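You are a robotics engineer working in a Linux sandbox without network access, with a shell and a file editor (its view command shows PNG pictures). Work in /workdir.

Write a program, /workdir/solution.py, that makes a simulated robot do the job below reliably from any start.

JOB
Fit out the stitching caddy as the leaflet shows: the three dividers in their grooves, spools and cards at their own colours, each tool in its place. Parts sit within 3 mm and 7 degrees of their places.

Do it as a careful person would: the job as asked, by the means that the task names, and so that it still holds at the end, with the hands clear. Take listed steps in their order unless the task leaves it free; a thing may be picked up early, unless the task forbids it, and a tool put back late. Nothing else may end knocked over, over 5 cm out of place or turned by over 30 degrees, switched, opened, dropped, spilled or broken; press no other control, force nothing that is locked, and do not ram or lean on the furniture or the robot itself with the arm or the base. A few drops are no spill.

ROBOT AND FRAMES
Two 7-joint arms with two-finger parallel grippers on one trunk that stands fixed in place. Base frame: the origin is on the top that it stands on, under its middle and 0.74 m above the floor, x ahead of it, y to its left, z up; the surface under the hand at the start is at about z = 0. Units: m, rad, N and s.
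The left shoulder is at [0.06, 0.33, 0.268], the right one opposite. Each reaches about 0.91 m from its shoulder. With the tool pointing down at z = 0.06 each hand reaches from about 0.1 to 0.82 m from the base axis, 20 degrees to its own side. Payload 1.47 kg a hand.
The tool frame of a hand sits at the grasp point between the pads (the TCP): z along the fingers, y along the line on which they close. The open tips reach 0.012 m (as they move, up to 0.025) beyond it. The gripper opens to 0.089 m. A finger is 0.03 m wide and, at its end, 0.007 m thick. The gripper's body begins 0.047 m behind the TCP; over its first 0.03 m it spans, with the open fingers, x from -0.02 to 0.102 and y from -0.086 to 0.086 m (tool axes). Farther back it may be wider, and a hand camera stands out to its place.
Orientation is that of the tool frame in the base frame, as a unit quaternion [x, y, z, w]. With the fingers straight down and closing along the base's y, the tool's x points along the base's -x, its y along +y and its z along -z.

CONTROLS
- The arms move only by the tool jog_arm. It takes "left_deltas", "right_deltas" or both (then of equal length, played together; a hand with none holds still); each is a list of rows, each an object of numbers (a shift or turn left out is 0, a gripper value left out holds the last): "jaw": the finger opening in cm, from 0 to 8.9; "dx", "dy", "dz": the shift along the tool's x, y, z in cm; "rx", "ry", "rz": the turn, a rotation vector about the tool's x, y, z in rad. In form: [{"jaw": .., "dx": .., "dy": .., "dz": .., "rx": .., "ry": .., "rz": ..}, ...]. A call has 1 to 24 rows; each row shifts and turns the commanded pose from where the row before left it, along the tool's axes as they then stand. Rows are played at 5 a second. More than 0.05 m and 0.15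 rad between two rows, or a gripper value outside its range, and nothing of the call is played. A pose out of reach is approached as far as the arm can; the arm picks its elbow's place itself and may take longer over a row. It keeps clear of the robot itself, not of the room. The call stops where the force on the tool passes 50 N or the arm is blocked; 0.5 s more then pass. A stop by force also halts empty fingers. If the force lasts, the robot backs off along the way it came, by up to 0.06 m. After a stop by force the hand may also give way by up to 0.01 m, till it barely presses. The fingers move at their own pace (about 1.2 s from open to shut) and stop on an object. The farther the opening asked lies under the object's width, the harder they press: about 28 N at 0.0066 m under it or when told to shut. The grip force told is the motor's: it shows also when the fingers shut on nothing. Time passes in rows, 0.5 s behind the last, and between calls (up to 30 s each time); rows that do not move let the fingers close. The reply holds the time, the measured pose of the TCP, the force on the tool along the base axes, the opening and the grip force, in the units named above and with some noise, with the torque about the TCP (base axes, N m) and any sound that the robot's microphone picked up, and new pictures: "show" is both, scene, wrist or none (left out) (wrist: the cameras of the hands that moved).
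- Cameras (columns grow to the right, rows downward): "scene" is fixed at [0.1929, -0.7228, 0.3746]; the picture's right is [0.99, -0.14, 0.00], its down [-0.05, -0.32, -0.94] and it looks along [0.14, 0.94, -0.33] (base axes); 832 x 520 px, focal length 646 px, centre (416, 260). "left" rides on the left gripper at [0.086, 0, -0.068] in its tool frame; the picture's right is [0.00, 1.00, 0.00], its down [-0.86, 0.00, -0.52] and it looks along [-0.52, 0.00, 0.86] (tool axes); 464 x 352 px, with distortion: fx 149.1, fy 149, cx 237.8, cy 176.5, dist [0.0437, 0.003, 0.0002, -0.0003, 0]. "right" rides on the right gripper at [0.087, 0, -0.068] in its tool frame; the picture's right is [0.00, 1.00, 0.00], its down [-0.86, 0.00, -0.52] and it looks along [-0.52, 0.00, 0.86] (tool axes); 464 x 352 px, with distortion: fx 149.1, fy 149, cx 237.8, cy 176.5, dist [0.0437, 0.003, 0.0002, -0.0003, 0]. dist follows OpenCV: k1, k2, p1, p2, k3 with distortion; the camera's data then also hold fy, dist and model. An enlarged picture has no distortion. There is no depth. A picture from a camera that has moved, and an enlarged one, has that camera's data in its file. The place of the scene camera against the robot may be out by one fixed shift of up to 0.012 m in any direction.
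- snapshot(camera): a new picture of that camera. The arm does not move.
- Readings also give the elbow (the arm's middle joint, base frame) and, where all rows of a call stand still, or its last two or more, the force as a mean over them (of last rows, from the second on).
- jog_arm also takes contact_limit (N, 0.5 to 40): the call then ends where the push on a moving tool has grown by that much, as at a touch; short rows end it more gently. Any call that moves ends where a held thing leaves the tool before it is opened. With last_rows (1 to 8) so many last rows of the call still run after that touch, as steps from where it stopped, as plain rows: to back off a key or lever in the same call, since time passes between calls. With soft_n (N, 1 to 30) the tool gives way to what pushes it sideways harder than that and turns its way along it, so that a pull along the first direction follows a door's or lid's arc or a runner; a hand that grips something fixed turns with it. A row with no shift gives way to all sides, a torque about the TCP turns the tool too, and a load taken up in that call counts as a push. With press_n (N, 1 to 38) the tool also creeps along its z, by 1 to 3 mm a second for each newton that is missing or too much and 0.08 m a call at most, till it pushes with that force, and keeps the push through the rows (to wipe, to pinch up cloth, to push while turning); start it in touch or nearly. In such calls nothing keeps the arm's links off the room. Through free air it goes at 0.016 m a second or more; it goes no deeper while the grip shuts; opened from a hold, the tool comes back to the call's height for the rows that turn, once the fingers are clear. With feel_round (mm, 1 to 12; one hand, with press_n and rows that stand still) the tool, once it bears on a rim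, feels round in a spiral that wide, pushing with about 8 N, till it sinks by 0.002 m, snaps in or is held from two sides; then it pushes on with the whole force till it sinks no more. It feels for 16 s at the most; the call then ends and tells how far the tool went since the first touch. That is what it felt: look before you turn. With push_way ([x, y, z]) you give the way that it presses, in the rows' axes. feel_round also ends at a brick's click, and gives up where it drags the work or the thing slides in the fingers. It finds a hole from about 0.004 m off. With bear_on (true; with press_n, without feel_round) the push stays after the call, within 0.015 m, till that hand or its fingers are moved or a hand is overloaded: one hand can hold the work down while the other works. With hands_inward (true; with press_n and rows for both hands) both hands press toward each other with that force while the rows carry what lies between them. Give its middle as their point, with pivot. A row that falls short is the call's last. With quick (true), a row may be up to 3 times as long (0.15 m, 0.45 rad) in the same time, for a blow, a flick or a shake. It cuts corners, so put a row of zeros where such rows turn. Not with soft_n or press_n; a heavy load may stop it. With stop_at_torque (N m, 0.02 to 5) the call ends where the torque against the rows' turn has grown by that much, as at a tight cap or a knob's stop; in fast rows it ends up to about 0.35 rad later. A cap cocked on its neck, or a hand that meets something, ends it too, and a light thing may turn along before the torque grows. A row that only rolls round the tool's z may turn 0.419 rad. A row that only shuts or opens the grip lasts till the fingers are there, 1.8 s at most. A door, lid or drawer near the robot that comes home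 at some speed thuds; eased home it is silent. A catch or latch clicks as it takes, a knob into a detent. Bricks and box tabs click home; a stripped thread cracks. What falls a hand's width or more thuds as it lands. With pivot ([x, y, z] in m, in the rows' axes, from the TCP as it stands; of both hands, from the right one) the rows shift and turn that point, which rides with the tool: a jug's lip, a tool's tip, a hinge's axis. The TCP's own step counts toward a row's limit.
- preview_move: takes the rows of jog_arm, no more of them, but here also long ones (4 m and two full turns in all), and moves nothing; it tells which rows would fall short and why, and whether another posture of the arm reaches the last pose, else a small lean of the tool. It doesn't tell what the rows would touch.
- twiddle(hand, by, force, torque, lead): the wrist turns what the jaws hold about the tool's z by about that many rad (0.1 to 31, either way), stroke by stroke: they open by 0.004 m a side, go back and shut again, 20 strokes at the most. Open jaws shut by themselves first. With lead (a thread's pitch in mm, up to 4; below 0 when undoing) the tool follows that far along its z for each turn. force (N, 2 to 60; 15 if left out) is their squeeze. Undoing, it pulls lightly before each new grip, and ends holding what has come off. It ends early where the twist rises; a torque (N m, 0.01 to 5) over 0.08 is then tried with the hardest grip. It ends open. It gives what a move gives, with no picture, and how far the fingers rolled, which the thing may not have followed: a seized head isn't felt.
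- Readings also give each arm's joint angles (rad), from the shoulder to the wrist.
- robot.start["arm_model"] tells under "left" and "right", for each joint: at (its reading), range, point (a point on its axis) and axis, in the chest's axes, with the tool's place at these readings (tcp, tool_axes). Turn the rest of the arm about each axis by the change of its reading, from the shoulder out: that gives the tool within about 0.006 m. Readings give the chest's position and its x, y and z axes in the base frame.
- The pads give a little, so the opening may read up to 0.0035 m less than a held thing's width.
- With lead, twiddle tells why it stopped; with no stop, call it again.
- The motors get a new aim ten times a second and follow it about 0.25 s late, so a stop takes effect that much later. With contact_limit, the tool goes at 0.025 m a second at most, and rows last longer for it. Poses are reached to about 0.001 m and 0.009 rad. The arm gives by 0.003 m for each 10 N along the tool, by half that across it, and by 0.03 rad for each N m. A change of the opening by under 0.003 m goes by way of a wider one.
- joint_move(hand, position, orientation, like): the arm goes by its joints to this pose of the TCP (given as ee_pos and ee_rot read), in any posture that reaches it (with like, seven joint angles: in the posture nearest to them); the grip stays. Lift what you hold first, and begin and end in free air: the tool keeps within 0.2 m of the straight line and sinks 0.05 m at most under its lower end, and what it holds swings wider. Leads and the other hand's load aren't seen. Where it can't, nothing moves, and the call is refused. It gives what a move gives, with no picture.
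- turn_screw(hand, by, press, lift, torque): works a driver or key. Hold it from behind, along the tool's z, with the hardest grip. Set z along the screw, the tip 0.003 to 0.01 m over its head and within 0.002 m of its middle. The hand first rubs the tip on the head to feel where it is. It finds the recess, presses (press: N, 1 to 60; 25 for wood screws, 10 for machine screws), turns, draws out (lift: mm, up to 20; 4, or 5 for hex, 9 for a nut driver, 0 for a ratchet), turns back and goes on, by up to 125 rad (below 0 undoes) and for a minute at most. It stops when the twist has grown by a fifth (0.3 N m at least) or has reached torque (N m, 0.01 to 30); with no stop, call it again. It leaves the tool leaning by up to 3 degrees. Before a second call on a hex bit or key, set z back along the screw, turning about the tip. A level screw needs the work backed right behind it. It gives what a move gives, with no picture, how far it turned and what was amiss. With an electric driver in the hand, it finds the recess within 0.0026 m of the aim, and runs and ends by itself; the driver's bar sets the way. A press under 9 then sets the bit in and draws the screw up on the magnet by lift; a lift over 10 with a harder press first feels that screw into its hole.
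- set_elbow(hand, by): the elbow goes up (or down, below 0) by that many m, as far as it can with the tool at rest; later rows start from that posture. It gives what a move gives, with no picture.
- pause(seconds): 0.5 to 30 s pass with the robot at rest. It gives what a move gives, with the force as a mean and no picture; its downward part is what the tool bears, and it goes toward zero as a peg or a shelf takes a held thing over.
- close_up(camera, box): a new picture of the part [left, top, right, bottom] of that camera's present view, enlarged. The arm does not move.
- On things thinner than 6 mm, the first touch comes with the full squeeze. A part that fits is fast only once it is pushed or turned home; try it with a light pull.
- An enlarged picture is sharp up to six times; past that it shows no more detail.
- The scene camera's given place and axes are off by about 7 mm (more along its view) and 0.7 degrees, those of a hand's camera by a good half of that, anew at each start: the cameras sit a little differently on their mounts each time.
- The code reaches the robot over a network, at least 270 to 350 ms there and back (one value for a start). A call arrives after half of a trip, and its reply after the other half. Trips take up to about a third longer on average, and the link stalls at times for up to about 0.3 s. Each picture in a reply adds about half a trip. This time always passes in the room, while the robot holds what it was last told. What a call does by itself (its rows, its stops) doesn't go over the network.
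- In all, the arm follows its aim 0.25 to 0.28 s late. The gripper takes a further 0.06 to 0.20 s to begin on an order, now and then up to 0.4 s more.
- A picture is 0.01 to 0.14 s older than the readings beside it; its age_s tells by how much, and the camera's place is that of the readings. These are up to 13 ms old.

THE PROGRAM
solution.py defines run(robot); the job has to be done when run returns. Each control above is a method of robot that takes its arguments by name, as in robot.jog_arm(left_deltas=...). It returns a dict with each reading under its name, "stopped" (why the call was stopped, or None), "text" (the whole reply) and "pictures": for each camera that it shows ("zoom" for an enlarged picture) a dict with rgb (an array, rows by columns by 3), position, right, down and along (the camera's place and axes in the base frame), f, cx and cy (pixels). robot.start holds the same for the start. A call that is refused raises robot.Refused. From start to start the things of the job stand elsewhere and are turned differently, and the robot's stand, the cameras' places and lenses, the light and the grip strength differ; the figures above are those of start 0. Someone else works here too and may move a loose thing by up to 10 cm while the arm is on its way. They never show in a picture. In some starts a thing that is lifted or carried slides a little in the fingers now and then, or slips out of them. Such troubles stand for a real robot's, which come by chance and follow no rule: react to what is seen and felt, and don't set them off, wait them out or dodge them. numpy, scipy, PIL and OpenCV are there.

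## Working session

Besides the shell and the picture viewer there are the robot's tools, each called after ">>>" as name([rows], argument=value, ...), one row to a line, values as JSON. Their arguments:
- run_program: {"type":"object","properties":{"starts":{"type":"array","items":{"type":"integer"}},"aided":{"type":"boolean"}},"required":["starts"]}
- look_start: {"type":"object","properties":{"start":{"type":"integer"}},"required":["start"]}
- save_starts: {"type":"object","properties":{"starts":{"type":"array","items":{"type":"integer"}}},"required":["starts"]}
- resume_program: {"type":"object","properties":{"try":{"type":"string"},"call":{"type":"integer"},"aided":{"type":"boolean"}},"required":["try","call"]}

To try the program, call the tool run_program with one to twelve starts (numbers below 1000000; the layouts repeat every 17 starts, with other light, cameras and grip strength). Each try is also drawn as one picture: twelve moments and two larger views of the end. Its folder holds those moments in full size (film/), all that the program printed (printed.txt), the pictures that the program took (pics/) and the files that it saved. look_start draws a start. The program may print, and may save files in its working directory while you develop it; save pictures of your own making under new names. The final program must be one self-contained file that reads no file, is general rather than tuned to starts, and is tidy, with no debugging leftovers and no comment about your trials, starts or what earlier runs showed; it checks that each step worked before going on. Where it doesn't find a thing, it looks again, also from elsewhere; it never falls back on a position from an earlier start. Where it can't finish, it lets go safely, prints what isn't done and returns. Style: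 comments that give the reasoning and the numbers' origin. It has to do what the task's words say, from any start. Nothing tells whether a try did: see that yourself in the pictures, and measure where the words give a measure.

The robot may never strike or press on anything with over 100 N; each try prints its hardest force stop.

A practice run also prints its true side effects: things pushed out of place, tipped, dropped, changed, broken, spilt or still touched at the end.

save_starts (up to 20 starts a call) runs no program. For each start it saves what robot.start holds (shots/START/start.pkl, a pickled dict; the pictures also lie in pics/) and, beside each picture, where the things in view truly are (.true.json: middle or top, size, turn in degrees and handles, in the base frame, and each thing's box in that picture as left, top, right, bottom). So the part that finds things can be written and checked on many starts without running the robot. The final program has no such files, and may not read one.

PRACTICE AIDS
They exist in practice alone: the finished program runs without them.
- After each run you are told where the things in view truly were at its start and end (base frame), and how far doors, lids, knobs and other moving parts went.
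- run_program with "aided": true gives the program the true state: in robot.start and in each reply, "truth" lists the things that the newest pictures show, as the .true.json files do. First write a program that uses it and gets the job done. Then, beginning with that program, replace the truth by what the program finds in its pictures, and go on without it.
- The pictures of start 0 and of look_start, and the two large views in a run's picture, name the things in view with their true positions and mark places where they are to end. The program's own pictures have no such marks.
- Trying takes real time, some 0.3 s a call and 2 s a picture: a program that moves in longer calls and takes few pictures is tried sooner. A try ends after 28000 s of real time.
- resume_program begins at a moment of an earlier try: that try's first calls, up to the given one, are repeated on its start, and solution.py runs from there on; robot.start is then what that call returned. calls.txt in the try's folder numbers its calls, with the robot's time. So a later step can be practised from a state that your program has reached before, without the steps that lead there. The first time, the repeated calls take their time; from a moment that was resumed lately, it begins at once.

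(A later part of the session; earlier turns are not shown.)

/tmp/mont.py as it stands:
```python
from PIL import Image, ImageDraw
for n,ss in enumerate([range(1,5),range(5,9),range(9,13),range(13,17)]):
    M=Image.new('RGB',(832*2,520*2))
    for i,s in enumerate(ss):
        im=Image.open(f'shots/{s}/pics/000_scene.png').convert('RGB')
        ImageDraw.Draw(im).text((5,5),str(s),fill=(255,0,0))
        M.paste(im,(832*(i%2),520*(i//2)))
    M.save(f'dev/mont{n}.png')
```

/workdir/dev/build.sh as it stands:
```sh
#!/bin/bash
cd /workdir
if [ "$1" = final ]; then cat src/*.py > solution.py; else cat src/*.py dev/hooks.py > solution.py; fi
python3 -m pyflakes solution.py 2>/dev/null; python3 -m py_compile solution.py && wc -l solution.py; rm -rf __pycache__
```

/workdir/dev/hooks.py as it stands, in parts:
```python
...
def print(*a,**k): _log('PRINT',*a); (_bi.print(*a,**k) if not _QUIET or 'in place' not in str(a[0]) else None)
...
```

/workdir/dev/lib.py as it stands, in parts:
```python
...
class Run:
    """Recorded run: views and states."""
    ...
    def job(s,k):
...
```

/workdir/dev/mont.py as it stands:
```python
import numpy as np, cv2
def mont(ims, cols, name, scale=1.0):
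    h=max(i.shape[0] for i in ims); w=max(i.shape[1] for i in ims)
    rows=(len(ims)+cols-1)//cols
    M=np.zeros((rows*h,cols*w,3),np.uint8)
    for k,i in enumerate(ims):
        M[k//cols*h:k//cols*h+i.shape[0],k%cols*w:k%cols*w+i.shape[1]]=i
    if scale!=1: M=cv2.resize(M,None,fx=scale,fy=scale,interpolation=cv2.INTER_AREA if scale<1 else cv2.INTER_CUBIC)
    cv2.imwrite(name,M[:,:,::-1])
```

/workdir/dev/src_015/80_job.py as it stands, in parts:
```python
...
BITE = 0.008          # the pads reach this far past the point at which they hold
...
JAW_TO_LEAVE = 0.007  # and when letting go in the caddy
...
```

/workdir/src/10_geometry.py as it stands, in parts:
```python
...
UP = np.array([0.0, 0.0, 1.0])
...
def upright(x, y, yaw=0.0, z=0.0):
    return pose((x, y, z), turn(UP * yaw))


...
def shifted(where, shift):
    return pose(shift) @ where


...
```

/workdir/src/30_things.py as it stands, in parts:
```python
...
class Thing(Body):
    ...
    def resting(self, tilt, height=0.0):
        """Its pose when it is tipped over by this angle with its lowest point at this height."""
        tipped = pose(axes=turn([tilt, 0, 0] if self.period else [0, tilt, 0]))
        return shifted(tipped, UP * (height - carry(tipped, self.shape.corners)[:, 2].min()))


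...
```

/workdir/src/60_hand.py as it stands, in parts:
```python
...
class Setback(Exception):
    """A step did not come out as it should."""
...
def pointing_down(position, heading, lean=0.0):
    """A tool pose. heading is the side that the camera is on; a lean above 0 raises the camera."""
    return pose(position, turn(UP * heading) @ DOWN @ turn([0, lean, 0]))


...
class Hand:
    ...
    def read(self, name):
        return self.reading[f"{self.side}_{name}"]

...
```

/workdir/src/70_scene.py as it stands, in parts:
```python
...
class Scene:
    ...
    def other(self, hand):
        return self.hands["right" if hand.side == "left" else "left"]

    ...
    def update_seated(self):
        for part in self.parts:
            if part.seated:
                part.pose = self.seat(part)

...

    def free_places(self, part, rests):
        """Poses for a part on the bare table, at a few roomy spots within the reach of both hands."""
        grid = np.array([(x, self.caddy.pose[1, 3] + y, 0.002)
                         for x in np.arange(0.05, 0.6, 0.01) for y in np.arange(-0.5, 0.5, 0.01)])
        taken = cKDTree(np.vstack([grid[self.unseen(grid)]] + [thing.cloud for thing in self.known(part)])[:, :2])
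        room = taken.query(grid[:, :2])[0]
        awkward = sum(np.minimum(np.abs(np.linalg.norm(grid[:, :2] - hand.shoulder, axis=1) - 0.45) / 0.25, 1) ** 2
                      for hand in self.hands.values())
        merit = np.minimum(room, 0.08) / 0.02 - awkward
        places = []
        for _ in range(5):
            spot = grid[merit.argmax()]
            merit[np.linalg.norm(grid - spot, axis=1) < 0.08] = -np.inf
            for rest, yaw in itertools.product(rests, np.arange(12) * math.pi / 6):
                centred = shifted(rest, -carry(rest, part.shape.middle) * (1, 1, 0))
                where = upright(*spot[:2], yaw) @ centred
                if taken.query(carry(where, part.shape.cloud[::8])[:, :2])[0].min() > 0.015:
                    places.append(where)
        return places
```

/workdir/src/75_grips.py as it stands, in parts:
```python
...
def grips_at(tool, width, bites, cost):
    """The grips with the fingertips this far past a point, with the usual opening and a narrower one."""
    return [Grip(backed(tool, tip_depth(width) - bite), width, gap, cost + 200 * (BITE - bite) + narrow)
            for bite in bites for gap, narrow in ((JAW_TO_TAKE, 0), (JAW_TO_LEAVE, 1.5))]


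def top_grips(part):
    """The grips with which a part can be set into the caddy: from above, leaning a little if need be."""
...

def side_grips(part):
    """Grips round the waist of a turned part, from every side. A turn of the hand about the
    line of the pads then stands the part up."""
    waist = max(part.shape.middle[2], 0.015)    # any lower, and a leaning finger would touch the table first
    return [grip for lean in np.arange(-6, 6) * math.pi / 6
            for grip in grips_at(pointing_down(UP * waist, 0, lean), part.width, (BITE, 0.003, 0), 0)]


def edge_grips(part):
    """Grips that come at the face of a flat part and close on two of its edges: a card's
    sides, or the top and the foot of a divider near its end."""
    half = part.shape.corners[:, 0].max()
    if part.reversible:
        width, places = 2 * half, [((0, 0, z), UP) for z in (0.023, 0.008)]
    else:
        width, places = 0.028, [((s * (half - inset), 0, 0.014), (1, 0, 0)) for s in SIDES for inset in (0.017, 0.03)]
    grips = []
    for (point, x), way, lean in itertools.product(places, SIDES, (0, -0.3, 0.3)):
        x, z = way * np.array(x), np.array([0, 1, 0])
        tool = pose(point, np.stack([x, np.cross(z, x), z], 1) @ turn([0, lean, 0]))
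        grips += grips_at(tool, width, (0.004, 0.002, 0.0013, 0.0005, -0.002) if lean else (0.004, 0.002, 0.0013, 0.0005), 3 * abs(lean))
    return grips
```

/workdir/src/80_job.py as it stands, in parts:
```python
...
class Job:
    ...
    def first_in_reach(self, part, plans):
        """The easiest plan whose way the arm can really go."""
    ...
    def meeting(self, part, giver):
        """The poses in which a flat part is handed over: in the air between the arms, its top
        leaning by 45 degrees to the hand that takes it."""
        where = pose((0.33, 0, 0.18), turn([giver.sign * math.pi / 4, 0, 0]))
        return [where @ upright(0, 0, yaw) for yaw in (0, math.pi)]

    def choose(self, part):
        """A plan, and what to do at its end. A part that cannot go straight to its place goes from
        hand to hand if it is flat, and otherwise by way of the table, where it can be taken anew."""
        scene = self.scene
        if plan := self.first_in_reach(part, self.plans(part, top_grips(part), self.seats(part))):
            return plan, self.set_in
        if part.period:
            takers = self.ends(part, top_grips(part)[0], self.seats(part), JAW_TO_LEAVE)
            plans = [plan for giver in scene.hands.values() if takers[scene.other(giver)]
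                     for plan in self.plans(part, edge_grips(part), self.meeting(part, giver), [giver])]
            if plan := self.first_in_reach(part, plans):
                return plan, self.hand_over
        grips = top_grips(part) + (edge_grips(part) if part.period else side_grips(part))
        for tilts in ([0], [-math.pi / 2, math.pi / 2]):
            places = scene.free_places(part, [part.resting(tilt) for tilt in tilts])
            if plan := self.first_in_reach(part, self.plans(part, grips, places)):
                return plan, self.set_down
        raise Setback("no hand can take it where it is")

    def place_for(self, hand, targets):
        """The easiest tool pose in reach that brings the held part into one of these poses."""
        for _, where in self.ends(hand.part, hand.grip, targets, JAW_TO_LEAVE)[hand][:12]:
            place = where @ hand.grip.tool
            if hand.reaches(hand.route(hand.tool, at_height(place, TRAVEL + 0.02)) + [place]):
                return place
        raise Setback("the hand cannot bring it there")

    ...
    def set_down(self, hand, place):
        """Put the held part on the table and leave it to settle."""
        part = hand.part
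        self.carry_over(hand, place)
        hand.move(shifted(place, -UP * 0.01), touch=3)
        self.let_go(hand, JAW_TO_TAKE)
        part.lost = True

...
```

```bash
        views = [hand.look(np.vstack([part.cloud, carry(seat, part.shape.cloud), box_round(seat[:3, 3], (0.04, 0.04, 0))]))]
        if part.shape.size > 0.1:
            views += [hand.look(box_round(carry(part.pose, [s * part.shape.size / 2, 0, 0.008]), 0.02)) for s in SIDES]
        if not self.see_caddy(views, doubt):
            return False
        self.see_in_hand(hand, views)
        return True

    def see_caddy(self, views, doubt):
        scene, caddy = self.scene, self.scene.caddy
        before = caddy.pose
        if lock_on(views, caddy, doubts_of(caddy, before, doubt), scene.known(caddy)) < 0.6:
            caddy.pose, caddy.lost = before, True
        scene.update_seated()
        return not caddy.lost

    def goal(self, hand, lift, lean=(0, 0)):
        """The tool pose that puts the held part this far over its seat, with the least turn."""
        part = hand.part
        seat = self.scene.seat(part)
        spin = yaw_of(inverse(seat) @ part.pose)
        if part.period:
            spin = round(spin / part.period) * part.period
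        return seat @ upright(0, 0, spin, lift) @ nudge([0, 0, 0, *lean, 0]) @ inverse(hand.in_hand)

    def miss(self, hand):
        """How far the held part's foot is off its seat: along, across, and up."""
        return (inverse(self.scene.seat(hand.part)) @ hand.part.pose)[:3, 3]

    def line_up(self, hand):
        """The arm comes to rest up to half a millimetre off its aim, which is all the play that
        there is. Each slight lean about the part's foot brings it to rest anew."""
        part = hand.part
        for k in range(6):
            if np.linalg.norm(self.miss(hand)[:2] / part.play) < 0.6 + 0.08 * k:
                break
            lean = self.chance.uniform(-0.012, 0.012, 2) * (not part.period or (1, 0.3)) * (k > 0)
            hand.move(self.goal(hand, part.entry + HOVER, lean), touch=4)
        hand.aim = hand.tool_reading

    def wiggle(self, hand, reach):
        """Shift the part to and fro under a light push, till it drops over the rim that it stands
        on. The three beats differ, so that both ends of a divider pass over their grooves."""
        part, beat = hand.part, np.arange(1, 25) * math.pi / 12
        swing = reach / (part.shape.size / 2) if part.shape.size > 0.1 else 0
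        hand.press_through([part.pose @ upright(reach * math.sin(4 * t), reach * math.sin(3 * t), swing * math.sin(2 * t))
                            @ inverse(hand.in_hand) for t in beat], 3)

    def push_home(self, hand):
        """Lower the part by feel. True once it stands on the floor of its place."""
        for reach in (0.0013, 0.0013, 0.0022, None):
            above_rim = self.miss(hand)[2] - hand.part.entry + 0.003
            if above_rim < 0 or hand.move(shifted(hand.tool, -UP * above_rim), touch=3, step=0.001):
                hand.move(shifted(hand.tool, -UP * (self.miss(hand)[2] + 0.003)), touch=4, step=0.002)
            if self.miss(hand)[2] < 0.002:
                return True
            if reach:
                self.wiggle(hand, reach)
        # The part may sit deeper in the fingers than it seemed: the picture decides.
        part, scene = hand.part, self.scene
        views = [hand.look(box_round(part.middle, part.shape.size / 2 + 0.02))]
        seated = Body(part.shape, self.goal(hand, 0) @ hand.in_hand)
        return self.see_caddy(views, 0.002) and lock_on(
            views, seated, doubts_of(part, np.eye(4), MM), scene.known(part), tries=2) > GOOD_FIT

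    def set_in(self, hand, place):
        part, scene = hand.part, self.scene
        self.carry_over(hand, place)
        for _ in range(4):
            if self.sight(hand, 0.003):
                hover = self.goal(hand, part.entry + HOVER)
                hand.move(at_height(hover, hand.tool[2, 3]), hover, touch=4)
            if scene.caddy.lost or not self.sight(hand, 0.001):
                scene.find_again(scene.caddy)
                self.carry_over(hand, self.place_for(hand, self.seats(part)))
                continue
            self.line_up(hand)
            if self.push_home(hand):
                self.let_go(hand, JAW_TO_LEAVE)
                return self.check(hand, part)
            hand.move(shifted(hand.tool, UP * (part.entry + 0.012 - self.miss(hand)[2])), touch=12)
        raise Setback("it does not go in")

    # -- checking

    def in_place(self, part):
        """The job allows 3 mm and 7 degrees."""
        distance, angle = self.scene.off_seat(part)
        return distance < 0.003 and angle < math.radians(7)

    def sits(self, part, views):
        """Whether these pictures show a part in its place."""
        part.pose = self.scene.seat(part)
        doubt = np.array([MM, MM, MM, 0.04, 0.04, 0.01 * (part.period > 0)])
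        part.seated = lock_on(views, part, doubt, self.scene.known(part), tries=6) > 0.65 and self.in_place(part)
        part.lost = not part.seated
        return part.seated

    def check(self, hand, part):
        """Look at the part just set in, from a little aside, so that a flat one shows its face."""
        hand.move(min((hand.tool @ pose((0, s * 0.04, 0)) for s in SIDES), key=hand.strain))
        views = [hand.look(np.vstack([part.cloud, box_round(part.pose[:3, 3], (0.04, 0.04, 0))]))]
        part.lost = True
        if not (self.see_caddy(views, 0.002) and self.sits(part, views)):
            raise Setback("it does not sit in its place")

    # -- the whole

    def advance(self, part):
        scene = self.scene
        for thing in (scene.caddy, part):
            if thing.lost:
                scene.find_again(thing)
        if self.in_place(part):
            part.seated = True
            return
        plan, finish = self.choose(part)
        self.pick(part, plan)
        finish(plan.hand, plan.place)

    def regroup(self):
        """After a setback: both hands empty and clear of the table."""
        for hand in self.scene.hands.values():
            try:
                if hand.part:
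                    hand.rise(0.18)
                    self.scene.other(hand).park()
                    rests = [hand.part.resting(tilt) for tilt in (0, -math.pi / 2, math.pi / 2)]
                    self.set_down(hand, self.place_for(hand, self.scene.free_places(hand.part, rests)))
            except Setback:
                if hand.part:
                    hand.part.lost = True
                    hand.move(shifted(hand.tool, -UP * hand.part.cloud[:, 2].min()), touch=3)
                    self.let_go(hand, JAW_TO_TAKE)
            hand.rise(TRAVEL)

    def fit_in(self, part):
        for _ in range(8):
            try:
                self.advance(part)
            except Setback as setback:
                print(f"{part.name}: {setback}")
                self.regroup()
            if part.seated:
                return

    def run(self):
        self.scene.take_stock()
        for part in self.scene.parts:
            self.fit_in(part)
        for hand in self.scene.hands.values():
            hand.park()
        left = [part.name for part in self.scene.parts if not part.seated]
        print("not done: " + ", ".join(left) if left else "all parts are in their places")


def run(robot):
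    try:
        Job(robot).run()
    except Setback as setback:
        print("not done:", setback)
E
python3 - <<'E'
p='/workdir/dev/hooks.py'; s=open(p).read()
s=s.replace("[(round(float(m),2),_r(p[:3,3],0),round(float(p[2,2]),1)) for m,p in r[:4]]","[(round(float(m),2),round(q,2),_r(carry(p,thing.shape.middle),0),round(math.degrees(tilt_of(p)))) for m,q,p in r[:4]],'cpu',round(_time.process_time()-_T0)); _SEARCHES.append(dict(n=len(_REC),name=thing.name,views=[_vd(v) for v in views],found=[tuple(f) for f in r],state=_state(_JOB[0].scene))")
s=s.replace("_FITS=[];","_FITS=[]; _SEARCHES=[];").replace("_pk.dump((_FITS,_STATES),open('fits.pkl','wb'));","_pk.dump((_FITS,_STATES),open('fits.pkl','wb')); _pk.dump(_SEARCHES,open('searches.pkl','wb'));")
a=s.index("_wrap(Job,'choose'"); b=s.index("_wrap(Job,'sight'")
s=s[:a]+'''def _plan(s,r,p):
    r,f=r; k=r.start@r.grip.tool
    _log('PLAN',p.name,r.hand.side,round(r.cost,2),f.__name__,'pick',_r(k[:3,3],0),_r(r.hand.polar(k),2,1),'place',_r(r.place[:3,3],0),_r(r.hand.polar(r.place),2,1),'z',_r(k[:3,2],2,1),_r(r.place[:3,2],2,1),'gap',r.grip.gap,'cpu',round(_time.process_time()-_T0))
_wrap(Job,'choose',_plan,before=lambda s,p,*a:_STATES.append((p.name,_state(s.scene))))
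_wrap(Job,'fit_in',before=lambda s,p:_log('=====',p.name,'cpu',round(_time.process_time()-_T0)))
_wrap(Job,'__init__',lambda s,r,*a:_JOB.append(s))
_wrap(Job,'sits',lambda s,r,p,*a:_log('SITS',p.name,r,_r(s.scene.off_seat(p)[0]),round(math.degrees(s.scene.off_seat(p)[1]),1)))
'''+s[b:]
s=s.replace("            if name in('jog_arm','joint_move'):","            if name=='close_up' and r.get('truth') and _JOB:\n                for hh in _JOB[0].scene.hands.values():\n                    if hh.part: t=min(r['truth'],key=lambda t:np.linalg.norm(np.array(t.get('middle',(9,9,9)))-hh.part.middle)); _log('  truth-belief',t['name'],_r(hh.tool[:3,:3].T@(t['middle']-hh.part.middle)))\n            if name in('jog_arm','joint_move'):")
open(p,'w').write(s)
p='/workdir/dev/lib.py'; s=open(p).read()
s=s.replace("for v in sc.views: v.open_sight=sc.open_sight(v)","sc.mark_open_sight(sc.views)")
open(p,'w').write(s)
p='/workdir/dev/sumlog.py'; s=open(p).read()
s=s.replace("(left|right) [\\d.]+'","(left|right) [\\d.]+ \\w+'").replace("elif 'feel_round' in l: line+=' FEEL'","elif 'press_n' in l: line+=' W'\n        elif 'SITS' in l: line+=' '+'/'.join(l.split()[-3:])\n        elif '  search' in l and line: line+=' ?'")
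open(p,'w').write(s)
E
dev/build.sh; python3 - <<'E'
import pickle
st,rec=pickle.load(open('/workdir/runs/014_start0/rec.pkl','rb'))
r=[r for n,k,r in rec if n=='close_up'][30]; print(r.keys()); print(r['truth'][:3])
E
```

```text
1837 solution.py
dict_keys(['stopped', 'text', '2.19 times; it has an f, cx and cy of its own', 'truth', 'pictures'])
[{'name': 'stitching caddy', 'centre': [0.318, 0.056, 0.021], 'size': [0.24, 0.15, 0.041], 'yaw': -84.0, 'tilt': 0, 'foot_top_z': [0.0, 0.041]}, {'name': 'handle divider', 'centre': [0.476, 0.03, 0.037], 'size': [0.225, 0.006, 0.074], 'yaw': -90.0, 'tilt': 0, 'foot_top_z': [0.0, 0.074]}, {'name': 'short divider', 'centre': [0.315, 0.094, 0.054], 'size': [0.135, 0.006, 0.028], 'yaw': 6.0, 'tilt': 1, 'foot_top_z': [0.04, 0.068]}]
```

```bash
cd /workdir; sed -i "s/t.get('middle',(9,9,9))/t.get('centre',(9,9,9))/; s/t\['middle'\]-hh.part.middle)))/t['centre']-hh.part.middle)),t['tilt'],round(math.degrees(tilt_of(hh.part.pose))))/" dev/hooks.py; dev/build.sh; cat > dev/t_plan2.py <<'E'
from lib import *
r=Run(sys.argv[1]); job=r.job(0); sc=job.scene
for h in sc.hands.values(): h.reaches=lambda w:True
sc.get_ready=lambda *a:None
def show(part):
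    t=time.time()
    try:
        p,f=job.choose(part); k=p.start@p.grip.tool
        print(part.name,p.hand.side,f.__name__,round(p.cost,1),(k[:3,3]*1e3).round(),k[:3,2].round(2),(p.place[:3,3]*1e3).round(),p.place[:3,2].round(2),p.grip.gap,round(p.grip.cost,2),f'{time.time()-t:.1f}s')
    except Setback as e: print(part.name,e,f'{time.time()-t:.1f}s')
for part in sc.parts:
    if part.lost: print(part.name,'lost'); continue
    if len(sys.argv)>2:
        if part.name.split()[0] in('green','yellow','red','orange','purple','pink'): continue
        P=part.pose
        for tilt in (90,180)[:1+(part.name=='thimble')]:
            part.pose=upright(0.17,-0.02,1.)@part.resting(math.radians(tilt)); show(part)
        part.pose=P
    else: show(part)
    part.seated=True; sc.update_seated()
E
python3 dev/t_plan2.py 012_start1; python3 dev/t_plan2.py 012_start2 | tail -4;  python3 dev/t_plan2.py 012_start0 x
```

```text
1837 solution.py
short divider left set_in 0.9 [429. 114.  39.] [-0.  0. -1.] [271.  60.  47.] [ 0.  0. -1.] 0.011 0.0 2.1s
short divider left set_in 1.3 [429. -52.  39.] [-0.  0. -1.] [244. -11.  47.] [ 0.  0. -1.] 0.011 0.0 0.5s
blue spool left set_in 1.8 [298. 203.  54.] [ 0. -0. -1.] [244.  92.  62.] [ 0.  0. -1.] 0.011 0.0 2.0s
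green spool left set_in 3.2 [127. 220.  51.] [-0.37  0.37 -0.85] [254. 118.  59.] [ 0.18  0.49 -0.85] 0.011 0.0 1.7s
yellow spool right set_in 2.1 [210. 222.  53.] [-0.26  0.15 -0.96] [314.  72.  61.] [-0.1  -0.28 -0.96] 0.011 0.0 2.2s
red spool left set_in 1.7 [279. 323.  53.] [-0.26  0.15 -0.96] [323.  96.  61.] [ 0.1   0.28 -0.96] 0.011 0.0 1.7s
teal card left set_in 0.3 [ 330. -156.   61.] [-0.  0. -1.] [190. -52.  69.] [ 0.  0. -1.] 0.011 0.0 0.1s
orange card left set_in 0.5 [ 330. -202.   61.] [-0.  0. -1.] [203. -18.  69.] [ 0.  0. -1.] 0.011 0.0 0.1s
purple card left set_in 0.1 [ 258. -156.   61.] [ 0.  0. -1.] [258. -77.  69.] [ 0.  0. -1.] 0.011 0.0 0.1s
pink card left set_in 0.2 [ 258. -203.   61.] [-0.  0. -1.] [270. -44.  69.] [ 0.  0. -1.] 0.011 0.0 0.1s
thimble right set_in 2.4 [ 262. -254.   30.] [ 0.  0. -1.] [285.  -5.  58.] [ 0.  0. -1.] 0.011 0.0 2.0s
needle case left set_in 4.0 [  90. -104.   69.] [-0.45  0.26 -0.85] [305.  24.  77.] [-0.49  0.18 -0.85] 0.011 0.0 2.2s
pincushion right set_down 6.9 [33. 90. 38.] [-0.35 -0.35 -0.87] [ 444. -223.   38.] [-0.25  0.43 -0.87] 0.011 0.0 13.4s
handle divider left set_in 2.4 [475.  30.  81.] [ 0.  0. -1.] [257.  24.  89.] [ 0.  0. -1.] 0.011 0.0 0.6s
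thimble left set_in 3.6 [ 161. -241.   30.] [ 0.  0. -1.] [321.   4.  58.] [ 0. -0. -1.] 0.011 0.0 2.3s
needle case left set_in 0.5 [ 208. -251.   71.] [-0. -0. -1.] [324.  39.  79.] [ 0. -0. -1.] 0.011 0.0 2.1s
pincushion left set_in 1.2 [304. 286.  44.] [-0. -0. -1.] [251.  28.  52.] [ 0. -0. -1.] 0.011 0.0 3.5s
handle divider right set_in 2.6 [476.  29.  81.] [ 0.  0. -1.] [287.  25.  89.] [ 0. -0. -1.] 0.011 0.0 0.7s
short divider left hand_over 4.7 [202.   4.  26.] [ 0. -0. -1.] [367.   6. 206.] [-0.   -0.71 -0.71] 0.011 1.2 5.9s
short divider left hand_over 4.7 [202.   4.  26.] [ 0. -0. -1.] [367.   6. 206.] [-0.   -0.71 -0.71] 0.011 1.2 4.2s
blue spool left set_down 3.6 [176. -10.  29.] [ 0.27  0.42 -0.87] [170. -81.  28.] [-0.   -0.87 -0.5 ] 0.011 0.0 9.3s
teal card right hand_over 5.1 [202. -41.  26.] [ 0. -0. -1.] [330. -10. 202.] [ 0.    0.71 -0.71] 0.011 1.2 3.0s
thimble right set_down 0.0 [178.  -7.  27.] [ 0.  0. -1.] [172. -11.  27.] [ 0.  0. -1.] 0.011 0.0 5.0s
thimble no hand can take it where it is 6.9s
needle case right set_down 1.0 [188.   8.  31.] [ 0.  0. -1.] [ 440. -215.   31.] [ 0.  0. -1.] 0.011 1.0 7.5s
pincushion right set_down 0.0 [183.   0.  35.] [ 0.  0. -1.] [ 440. -215.   35.] [ 0.  0. -1.] 0.011 0.0 9.2s
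handle divider right hand_over 6.1 [ 130. -108.   26.] [ 0. -0. -1.] [425.  -6. 206.] [ 0.    0.71 -0.71] 0.011 1.2 4.5s
```

```bash
cd /workdir; cat > dev/ed.py <<'E'
def edit(p,*pairs):
    p='/workdir/'+p; s=open(p).read()
    for a,b in pairs:
        assert s.count(a)>=1,(p,a)
        s=s.replace(a,b)
    open(p,'w').write(s)
def swap(p,start,end,new):
    p='/workdir/'+p; s=open(p).read(); a=s.index(start); b=s.index(end,a) if end else len(s)
    open(p,'w').write(s[:a]+new+s[b:])
E
cd dev; python3 - <<'E'
from ed import *
swap('src/75_grips.py','def side_grips','def edge_grips','''def side_grips(part, leans=np.arange(-6, 6) * math.pi / 6):
    """Grips round the waist of a turned part. A turn of the hand about the line of the pads then
    stands the part up. The shallow ones keep a finger's corner off the table."""
    return [grip for lean in leans
            for grip in grips_at(pointing_down(part.shape.middle, 0, lean), part.width, (BITE, 0.003, 0, -0.002), 0)]


''')
swap('src/80_job.py','    def choose(','    def place_for','''    def handy_places(self, part, tilt, grips, hands):
        """Free places for a part that is tipped by this angle, where one of these hands can take
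        it again with one of these grips."""
        places = self.scene.free_places(part, [tilt])
        ends = [end for grip in grips for hand, ends in self.ends(part, grip, places, grip.gap).items()
                if hand in hands for end in ends]
        easy = {id(where): where for cost, where in ends if cost < min(end[0] for end in ends) + 1.5}
        return [where @ upright(0, 0, yaw) for where in easy.values() for yaw in (0, math.pi)]

    def options(self, part):
        """Plans, and what to do at their end, from the shortest way to the longest: straight to the
        part's place; from hand to hand; upright on to the table, to be taken anew; or at least out
        into the open, lying as one of those ways needs it."""
        scene, tops, seats = self.scene, top_grips(part), self.seats(part)
        yield self.plans(part, tops, seats), self.set_in
        setters = [hand for hand, ends in self.ends(part, tops[0], seats, JAW_TO_LEAVE).items() if ends]
        if part.period:
            grips, givers = edge_grips(part), [scene.other(hand) for hand in setters]
            yield [plan for giver in givers
                   for plan in self.plans(part, grips, self.meeting(part, giver), [giver])], self.hand_over
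            lying = -math.pi / 2, [grip for grip in grips if grip.cost < 1], givers
        else:
            grips = side_grips(part)
            lying = math.pi / 2, side_grips(part, [math.pi / 3])[:1], scene.hands.values()
        for rest in ((0, tops[:1], setters), lying):
            yield self.plans(part, tops + grips, self.handy_places(part, *rest)), self.set_down

    def choose(self, part):
        for plans, finish in self.options(part):
            if plan := self.first_in_reach(part, plans):
                return plan, finish
        raise Setback("no hand can take it where it is")

''')
edit('src/80_job.py',('''                    rests = [hand.part.resting(tilt) for tilt in (0, -math.pi / 2, math.pi / 2)]
                    self.set_down(hand, self.place_for(hand, self.scene.free_places(hand.part, rests)))
''','''                    places = self.scene.free_places(hand.part, (0, -math.pi / 2, math.pi / 2))
                    self.set_down(hand, self.place_for(hand, places))
'''),("shifted(place, -UP * 0.01)","shifted(place, -UP * 0.015)"))
edit('src/70_scene.py',('''free_places(self, part, rests):
        """Poses for a part on the bare table, at a few roomy spots within the reach of both hands."""''','''free_places(self, part, tilts):
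        """Poses for a part over the bare table, at a few roomy spots within the reach of both hands.
        They lie 5 mm high: it does no harm if a leaning finger lands a little before the part."""
        rests = [part.resting(tilt, 0.005) for tilt in tilts]'''))
edit('src/80_job.py',("side_grips(part, [math.pi / 3])[:1]","side_grips(part, [math.pi / 3])[::2]"))
E
cd ..; python3 dev/t_plan2.py 012_start0 x
```

```text
short divider left hand_over 4.7 [202.   4.  26.] [ 0. -0. -1.] [367.   6. 206.] [-0.   -0.71 -0.71] 0.011 1.2 7.5s
short divider left hand_over 4.7 [202.   4.  26.] [ 0. -0. -1.] [367.   6. 206.] [-0.   -0.71 -0.71] 0.011 1.2 4.6s
blue spool left set_down 4.1 [176. -10.  29.] [ 0.27  0.42 -0.87] [170. -81.  33.] [-0.   -0.87 -0.5 ] 0.011 0.0 13.2s
teal card right hand_over 5.1 [202. -41.  26.] [ 0. -0. -1.] [330. -10. 202.] [ 0.    0.71 -0.71] 0.011 1.2 3.4s
thimble right set_down 0.1 [176. -11.  27.] [ 0.  0. -1.] [170. -15.  32.] [ 0.  0. -1.] 0.011 0.0 8.4s
thimble left set_down 5.2 [176. -31.  33.] [-0.23  0.44 -0.87] [170. -73.  27.] [-0.   -0.87 -0.5 ] 0.011 1.6 13.3s
needle case right set_down 0.0 [188.   8.  26.] [ 0.  0. -1.] [ 440. -215.   31.] [ 0.  0. -1.] 0.011 0.0 6.8s
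pincushion right set_down 0.0 [183.   0.  35.] [ 0.  0. -1.] [ 440. -215.   40.] [ 0.  0. -1.] 0.011 0.0 11.7s
handle divider right hand_over 6.1 [ 130. -108.   26.] [ 0. -0. -1.] [425.  -6. 206.] [ 0.    0.71 -0.71] 0.011 1.2 3.8s
```

```bash
cd /workdir; dev/build.sh
```

```text
1852 solution.py
```

>>> run_program(starts=[0,1,2,5,9,12], aided=true)

```text
start 0: the program ran to its end; ended at 503 s after 284 calls; force stops 0; side effects: none; picture: runs/016_start0/film.png
truly, at the start (base frame, m): stitching caddy middle [0.317, 0.055, 0.021], turned -84.0 degrees; handle divider middle [0.476, 0.03, 0.037], turned -90.0 degrees; short divider middle [0.43, 0.113, 0.014], turned -90.0 degrees; short divider middle [0.43, -0.053, 0.014], turned -90.0 degrees; silk spool middle [0.299, 0.33, 0.02], turned 86.0 degrees; silk spool middle [0.168, 0.26, 0.02], turned 158.0 degrees; silk spool middle [0.229, 0.229, 0.02], turned 137.0 degrees; silk spool middle [0.308, 0.257, 0.02], turned 162.0 degrees; floss card middle [0.259, -0.203, 0.023], turned -90.0 degrees; floss card middle [0.259, -0.157, 0.023], turned -90.0 degrees; floss card middle [0.331, -0.203, 0.023], turned -90.0 degrees; floss card middle [0.331, -0.157, 0.023], turned -90.0 degrees; barrel pincushion middle [0.449, 0.222, 0.024], turned 96.0 degrees; needle case middle [0.363, -0.246, 0.034], turned -77.0 degrees; steel thimble middle [0.222, -0.247, 0.011], turned -178.0 degrees; caddy leaflet middle [0.629, 0.011, 0.133], turned -89.0 degrees
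truly, at the end (base frame, m): stitching caddy middle [0.319, 0.055, 0.021], turned -84.0 degrees; handle divider middle [0.476, 0.03, 0.037], turned -90.0 degrees; short divider middle [0.315, 0.093, 0.022], turned 6.0 degrees; short divider middle [0.323, 0.017, 0.022], turned -174.0 degrees; silk spool middle [0.299, 0.33, 0.02], turned 86.0 degrees; silk spool middle [0.168, 0.26, 0.02], turned 158.0 degrees; silk spool middle [0.168, 0.189, 0.02], turned 138.0 degrees; silk spool middle [0.277, 0.11, 0.028], turned 131.0 degrees; floss card middle [0.259, -0.203, 0.023], turned -90.0 degrees; floss card middle [0.259, -0.157, 0.023], turned -90.0 degrees; floss card middle [0.331, -0.203, 0.023], turned -90.0 degrees; floss card middle [0.331, -0.157, 0.023], turned -90.0 degrees; barrel pincushion middle [0.449, 0.222, 0.024], turned 96.0 degrees; needle case middle [0.363, -0.246, 0.034], turned -77.0 degrees; steel thimble middle [0.222, -0.247, 0.011], turned -178.0 degrees; folded t-shirt middle [0.345, 0.516, 0.03], turned -89.0 degrees
blue spool: the fingers did not get hold of it
blue spool: it does not sit in its place
green spool: it is not where it was
e 1827, in search
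    r=_search(views,thing,*a,**k); _log('  search',thing.name,len(views),[(round(float(m),2),round(q,2),_r(carry(p,thing.shape.middle),0),round(math.degrees(tilt_of(p)))) for m,q,p in r[:4]],'cpu',round(_time.process_time()-_T0)); _SEARCHES.append(dict(n=len(_REC),name=thing.name,views=[_vd(v) for v in views],found=[tuple(f) for f in r],state=_state(_JOB[0].scene))); return r
  File "solution.py", line 787, in search
    spots = np.unique(np.round(np.vstack(spots)[:, :2] / cell), axis=0) * cell
                               ~~~~~~~~~^^^^^^^
    return _nx.concatenate(arrs, 0, dtype=dtype, casting=casting)
           ~~~~~~~~~~~~~~~^^^^^^^^^^^^^^^^^^^^^^^^^^^^^^^^^^^^^^^
ValueError: need at least one array to concatenate

start 1: the program ran to its end; ended at 2032 s after 727 calls; force stops 0; side effects: none; picture: runs/016_start1/film.png
truly, at the start (base frame, m): stitching caddy middle [0.258, 0.024, 0.021], turned -111.0 degrees; handle divider middle [0.476, 0.03, 0.037], turned -90.0 degrees; short divider middle [0.43, 0.113, 0.014], turned -90.0 degrees; short divider middle [0.43, -0.053, 0.014], turned -90.0 degrees; silk spool middle [0.276, 0.325, 0.02], turned 49.0 degrees; silk spool middle [0.207, 0.224, 0.02], turned -156.0 degrees; silk spool middle [0.121, 0.226, 0.02], turned 83.0 degrees; silk spool middle [0.299, 0.202, 0.02], turned -95.0 degrees; floss card middle [0.259, -0.203, 0.023], turned -90.0 degrees; floss card middle [0.259, -0.157, 0.023], turned -90.0 degrees; floss card middle [0.331, -0.203, 0.023], turned -90.0 degrees; floss card middle [0.331, -0.157, 0.023], turned -90.0 degrees; barrel pincushion middle [0.028, 0.084, 0.024], turned -91.0 degrees; needle case middle [0.083, -0.1, 0.034], turned -6.0 degrees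; steel thimble middle [0.263, -0.254, 0.011], turned 158.0 degrees; caddy leaflet middle [0.609, 0.032, 0.133], turned -87.0 degrees
truly, at the end (base frame, m): stitching caddy middle [0.258, 0.025, 0.021], turned -112.0 degrees; handle divider middle [0.476, 0.03, 0.037], turned -90.0 degrees; short divider middle [0.43, 0.113, 0.014], turned -90.0 degrees; short divider middle [0.416, -0.172, 0.019], turned 65.0 degrees; silk spool middle [0.276, 0.325, 0.02], turned 49.0 degrees; silk spool middle [0.207, 0.224, 0.02], turned -156.0 degrees; silk spool middle [0.259, 0.127, 0.028], turned 32.0 degrees; silk spool middle [0.246, 0.093, 0.028], turned -118.0 degrees; floss card middle [0.259, -0.203, 0.023], turned -90.0 degrees; floss card middle [0.259, -0.157, 0.023], turned -90.0 degrees; floss card middle [0.331, -0.203, 0.023], turned -90.0 degrees; floss card middle [0.331, -0.157, 0.023], turned -90.0 degrees; barrel pincushion middle [0.028, 0.084, 0.024], turned -91.0 degrees; needle case middle [0.083, -0.1, 0.034], turned -6.0 degrees; steel thimble middle [0.263, -0.254, 0.011], turned 158.0 degrees; folded t-shirt middle [0.345, 0.516, 0.03], turned -89.0 degrees
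short divider: the fingers did not get hold of it
short divider: it is not where it was
short divider: the fingers did not get hold of it
short divider: the fingers did not get hold of it
short divider: no hand can take it where it is
short divider: no hand can take it where it is
short divider: no hand can take it where it is
short divider: no hand can take it where it is
short divider: the fingers did not get hold of it
short divider: the fingers did not get hold of it
short divider: it is not where it was
short divider: it does not go in
short divider: it slipped out of the fingers
short divider: no hand can take it where it is
short divider: no hand can take it where it is
short divider: no hand can take it where it is
yellow spool: the fingers did not get hold of it
e 1827, in search
    r=_search(views,thing,*a,**k); _log('  search',thing.name,len(views),[(round(float(m),2),round(q,2),_r(carry(p,thing.shape.middle),0),round(math.degrees(tilt_of(p)))) for m,q,p in r[:4]],'cpu',round(_time.process_time()-_T0)); _SEARCHES.append(dict(n=len(_REC),name=thing.name,views=[_vd(v) for v in views],found=[tuple(f) for f in r],state=_state(_JOB[0].scene))); return r
  File "solution.py", line 787, in search
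    spots = np.unique(np.round(np.vstack(spots)[:, :2] / cell), axis=0) * cell
                               ~~~~~~~~~^^^^^^^
    return _nx.concatenate(arrs, 0, dtype=dtype, casting=casting)
           ~~~~~~~~~~~~~~~^^^^^^^^^^^^^^^^^^^^^^^^^^^^^^^^^^^^^^^
ValueError: need at least one array to concatenate

start 2: the program ran to its end; ended at 3473 s after 1921 calls; force stops 0; side effects: none; picture: runs/016_start2/film.png
truly, at the start (base frame, m): stitching caddy middle [0.287, 0.026, 0.021], turned -95.0 degrees; handle divider middle [0.476, 0.03, 0.037], turned -90.0 degrees; short divider middle [0.43, 0.113, 0.014], turned -90.0 degrees; short divider middle [0.43, -0.053, 0.014], turned -90.0 degrees; silk spool middle [0.439, 0.238, 0.02], turned -101.0 degrees; silk spool middle [0.316, 0.186, 0.02], turned 161.0 degrees; silk spool middle [0.389, 0.348, 0.02], turned 63.0 degrees; silk spool middle [0.245, 0.232, 0.02], turned -157.0 degrees; floss card middle [0.259, -0.203, 0.023], turned -90.0 degrees; floss card middle [0.259, -0.157, 0.023], turned -90.0 degrees; floss card middle [0.331, -0.203, 0.023], turned -90.0 degrees; floss card middle [0.331, -0.157, 0.023], turned -90.0 degrees; barrel pincushion middle [0.304, 0.287, 0.024], turned -13.0 degrees; needle case middle [0.208, -0.25, 0.034], turned 145.0 degrees; caddy leaflet middle [0.611, -0.015, 0.133], turned -90.0 degrees; folded t-shirt middle [0.346, 0.516, 0.03], turned -89.0 degrees
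truly, at the end (base frame, m): stitching caddy middle [0.287, 0.026, 0.021], turned -95.0 degrees; handle divider middle [0.476, 0.03, 0.037], turned -90.0 degrees; short divider middle [0.29, 0.063, 0.022], turned -5.0 degrees; short divider middle [0.43, -0.053, 0.014], turned -90.0 degrees; silk spool middle [0.332, 0.118, 0.028], turned -133.0 degrees; silk spool middle [0.328, 0.082, 0.028], turned 141.0 degrees; silk spool middle [0.26, 0.123, 0.028], turned -1.0 degrees; silk spool middle [0.256, 0.087, 0.028], turned 158.0 degrees; floss card middle [0.318, -0.036, 0.031], turned -95.0 degrees; floss card middle [0.316, -0.072, 0.031], turned -95.0 degrees; floss card middle [0.247, -0.03, 0.031], turned -94.0 degrees; floss card middle [0.243, -0.066, 0.031], turned -94.0 degrees; barrel pincushion middle [0.251, 0.028, 0.032], turned -50.0 degrees; needle case middle [0.324, 0.04, 0.042], turned 170.0 degrees; steel thimble middle [0.322, 0.004, 0.039], turned -170.0 degrees; folded t-shirt middle [0.346, 0.516, 0.03], turned -89.0 degrees
short divider: the fingers did not get hold of it
short divider: no hand can take it where it is
short divider: no hand can take it where it is
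short divider: no hand can take it where it is
short divider: no hand can take it where it is
short divider: no hand can take it where it is
short divider: no hand can take it where it is
short divider: no hand can take it where it is
blue spool: it does not sit in its place
blue spool: the blue spool is nowhere to be seen
blue spool: the blue spool is nowhere to be seen
blue spool: the blue spool is nowhere to be seen
blue spool: the blue spool is nowhere to be seen
green spool: it does not sit in its place
orange card: it is not where it was
pink card: the fingers did not get hold of it
pink card: the fingers did not get hold of it
pincushion: it slipped out of the fingers
pincushion: it does not sit in its place
handle divider: the fingers did not get hold of it
e 1827, in search
    r=_search(views,thing,*a,**k); _log('  search',thing.name,len(views),[(round(float(m),2),round(q,2),_r(carry(p,thing.shape.middle),0),round(math.degrees(tilt_of(p)))) for m,q,p in r[:4]],'cpu',round(_time.process_time()-_T0)); _SEARCHES.append(dict(n=len(_REC),name=thing.name,views=[_vd(v) for v in views],found=[tuple(f) for f in r],state=_state(_JOB[0].scene))); return r
  File "solution.py", line 787, in search
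    spots = np.unique(np.round(np.vstack(spots)[:, :2] / cell), axis=0) * cell
                               ~~~~~~~~~^^^^^^^
    return _nx.concatenate(arrs, 0, dtype=dtype, casting=casting)
           ~~~~~~~~~~~~~~~^^^^^^^^^^^^^^^^^^^^^^^^^^^^^^^^^^^^^^^
ValueError: need at least one array to concatenate

start 5: the program ran to its end; ended at 1348 s after 731 calls; force stops 0; side effects: none; picture: runs/016_start5/film.png
truly, at the start (base frame, m): stitching caddy middle [0.271, 0.338, 0.021], turned -83.0 degrees; handle divider middle [0.476, 0.33, 0.037], turned -90.0 degrees; short divider middle [0.43, 0.413, 0.014], turned -90.0 degrees; short divider middle [0.43, 0.247, 0.014], turned -90.0 degrees; silk spool middle [0.291, 0.572, 0.02], turned -151.0 degrees; silk spool middle [0.077, 0.464, 0.02], turned 16.0 degrees; silk spool middle [0.207, 0.528, 0.02], turned 134.0 degrees; silk spool middle [0.408, 0.528, 0.02], turned -178.0 degrees; floss card middle [0.259, 0.097, 0.023], turned -90.0 degrees; floss card middle [0.259, 0.143, 0.023], turned -90.0 degrees; floss card middle [0.331, 0.097, 0.023], turned -90.0 degrees; floss card middle [0.331, 0.143, 0.023], turned -90.0 degrees; barrel pincushion middle [0.153, 0.632, 0.024], turned 66.0 degrees; needle case middle [0.244, 0.068, 0.034], turned -61.0 degrees; steel thimble middle [0.416, 0.028, 0.011], turned -164.0 degrees; spindle gear middle [0.375, -0.06, 0.037], turned -90.0 degrees
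truly, at the end (base frame, m): stitching caddy middle [0.271, 0.338, 0.021], turned -83.0 degrees; handle divider middle [0.476, 0.33, 0.037], turned -90.0 degrees; short divider middle [0.43, 0.413, 0.014], turned -90.0 degrees; short divider middle [0.276, 0.301, 0.022], turned 8.0 degrees; silk spool middle [0.295, 0.437, 0.028], turned 162.0 degrees; silk spool middle [0.299, 0.402, 0.028], turned -43.0 degrees; silk spool middle [0.224, 0.428, 0.028], turned -154.0 degrees; silk spool middle [0.227, 0.392, 0.028], turned 176.0 degrees; floss card middle [0.315, 0.284, 0.031], turned -82.0 degrees; floss card middle [0.319, 0.249, 0.031], turned -83.0 degrees; floss card middle [0.243, 0.276, 0.031], turned -83.0 degrees; floss card middle [0.247, 0.241, 0.031], turned -83.0 degrees; barrel pincushion middle [0.153, 0.632, 0.024], turned 66.0 degrees; needle case middle [0.244, 0.068, 0.034], turned -61.0 degrees; steel thimble middle [0.416, 0.028, 0.011], turned -164.0 degrees; large gear middle [0.275, -0.115, 0.027], turned -90.0 degrees
short divider: the fingers did not get hold of it
short divider: no hand can take it where it is
short divider: no hand can take it where it is
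short divider: no hand can take it where it is
short divider: no hand can take it where it is
short divider: no hand can take it where it is
short divider: no hand can take it where it is
short divider: no hand can take it where it is
green spool: the fingers did not get hold of it
green spool: the fingers did not get hold of it
green spool: it does not sit in its place
red spool: it does not sit in its place
teal card: it slipped out of the fingers
pink card: the fingers did not get hold of it
thimble: it is not where it was
e 1827, in search
    r=_search(views,thing,*a,**k); _log('  search',thing.name,len(views),[(round(float(m),2),round(q,2),_r(carry(p,thing.shape.middle),0),round(math.degrees(tilt_of(p)))) for m,q,p in r[:4]],'cpu',round(_time.process_time()-_T0)); _SEARCHES.append(dict(n=len(_REC),name=thing.name,views=[_vd(v) for v in views],found=[tuple(f) for f in r],state=_state(_JOB[0].scene))); return r
  File "solution.py", line 787, in search
    spots = np.unique(np.round(np.vstack(spots)[:, :2] / cell), axis=0) * cell
                               ~~~~~~~~~^^^^^^^
    return _nx.concatenate(arrs, 0, dtype=dtype, casting=casting)
           ~~~~~~~~~~~~~~~^^^^^^^^^^^^^^^^^^^^^^^^^^^^^^^^^^^^^^^
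ValueError: need at least one array to concatenate

start 9: the simulator could not run this start; take another

start 12: the program ran to its end; ended at 6007 s after 2933 calls; force stops 0; side effects: none; picture: runs/016_start12/film.png
truly, at the start (base frame, m): stitching caddy middle [0.316, 0.058, 0.021], turned -93.0 degrees; handle divider middle [0.476, 0.03, 0.037], turned -90.0 degrees; short divider middle [0.43, 0.113, 0.014], turned -90.0 degrees; short divider middle [0.43, -0.053, 0.014], turned -90.0 degrees; silk spool middle [0.351, 0.287, 0.02], turned -103.0 degrees; silk spool middle [0.145, 0.068, 0.02], turned -16.0 degrees; silk spool middle [0.373, 0.221, 0.02], turned -66.0 degrees; silk spool middle [0.198, 0.181, 0.02], turned -47.0 degrees; floss card middle [0.259, -0.203, 0.023], turned -90.0 degrees; floss card middle [0.259, -0.157, 0.023], turned -90.0 degrees; floss card middle [0.331, -0.203, 0.023], turned -90.0 degrees; floss card middle [0.331, -0.157, 0.023], turned -90.0 degrees; barrel pincushion middle [0.113, 0.233, 0.024], turned -56.0 degrees; needle case middle [0.088, -0.04, 0.034], turned -11.0 degrees; steel thimble middle [0.42, -0.28, 0.011], turned -38.0 degrees; caddy leaflet middle [0.603, -0.067, 0.133], turned -91.0 degrees
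truly, at the end (base frame, m): stitching caddy middle [0.314, 0.059, 0.021], turned -93.0 degrees; handle divider middle [0.314, 0.059, 0.045], turned -93.0 degrees; short divider middle [0.43, 0.113, 0.014], turned -90.0 degrees; short divider middle [0.43, -0.053, 0.014], turned -90.0 degrees; silk spool middle [0.356, 0.151, 0.028], turned -152.0 degrees; silk spool middle [0.353, 0.116, 0.028], turned 10.0 degrees; silk spool middle [0.283, 0.156, 0.028], turned -96.0 degrees; silk spool middle [0.281, 0.119, 0.028], turned -82.0 degrees; floss card middle [0.346, -0.003, 0.031], turned -93.0 degrees; floss card middle [0.344, -0.038, 0.031], turned -93.0 degrees; floss card middle [0.274, -0.001, 0.031], turned -93.0 degrees; floss card middle [0.272, -0.034, 0.031], turned -93.0 degrees; barrel pincushion middle [0.278, 0.062, 0.032], turned -30.0 degrees; needle case middle [0.35, 0.074, 0.042], turned -14.0 degrees; steel thimble middle [0.348, 0.039, 0.039], turned 4.0 degrees; folded t-shirt middle [0.345, 0.516, 0.03], turned -89.0 degrees
short divider: the fingers did not get hold of it
short divider: it is not where it was
short divider: it is not where it was
short divider: it is not where it was
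short divider: it is not where it was
short divider: no hand can take it where it is
short divider: no hand can take it where it is
short divider: no hand can take it where it is
short divider: no hand can take it where it is
short divider: no hand can take it where it is
short divider: no hand can take it where it is
short divider: no hand can take it where it is
short divider: no hand can take it where it is
short divider: no hand can take it where it is
short divider: no hand can take it where it is
short divider: no hand can take it where it is
green spool: the fingers did not get hold of it
green spool: it does not sit in its place
orange card: it does not sit in its place
orange card: the orange card is nowhere to be seen
orange card: the orange card is nowhere to be seen
orange card: the orange card is nowhere to be seen
orange card: the orange card is nowhere to be seen
orange card: the orange card is nowhere to be seen
orange card: the orange card is nowhere to be seen
orange card: the orange card is nowhere to be seen
purple card: the fingers did not get hold of it
thimble: the fingers did not get hold of it
not done: short divider, short divider, orange card
```

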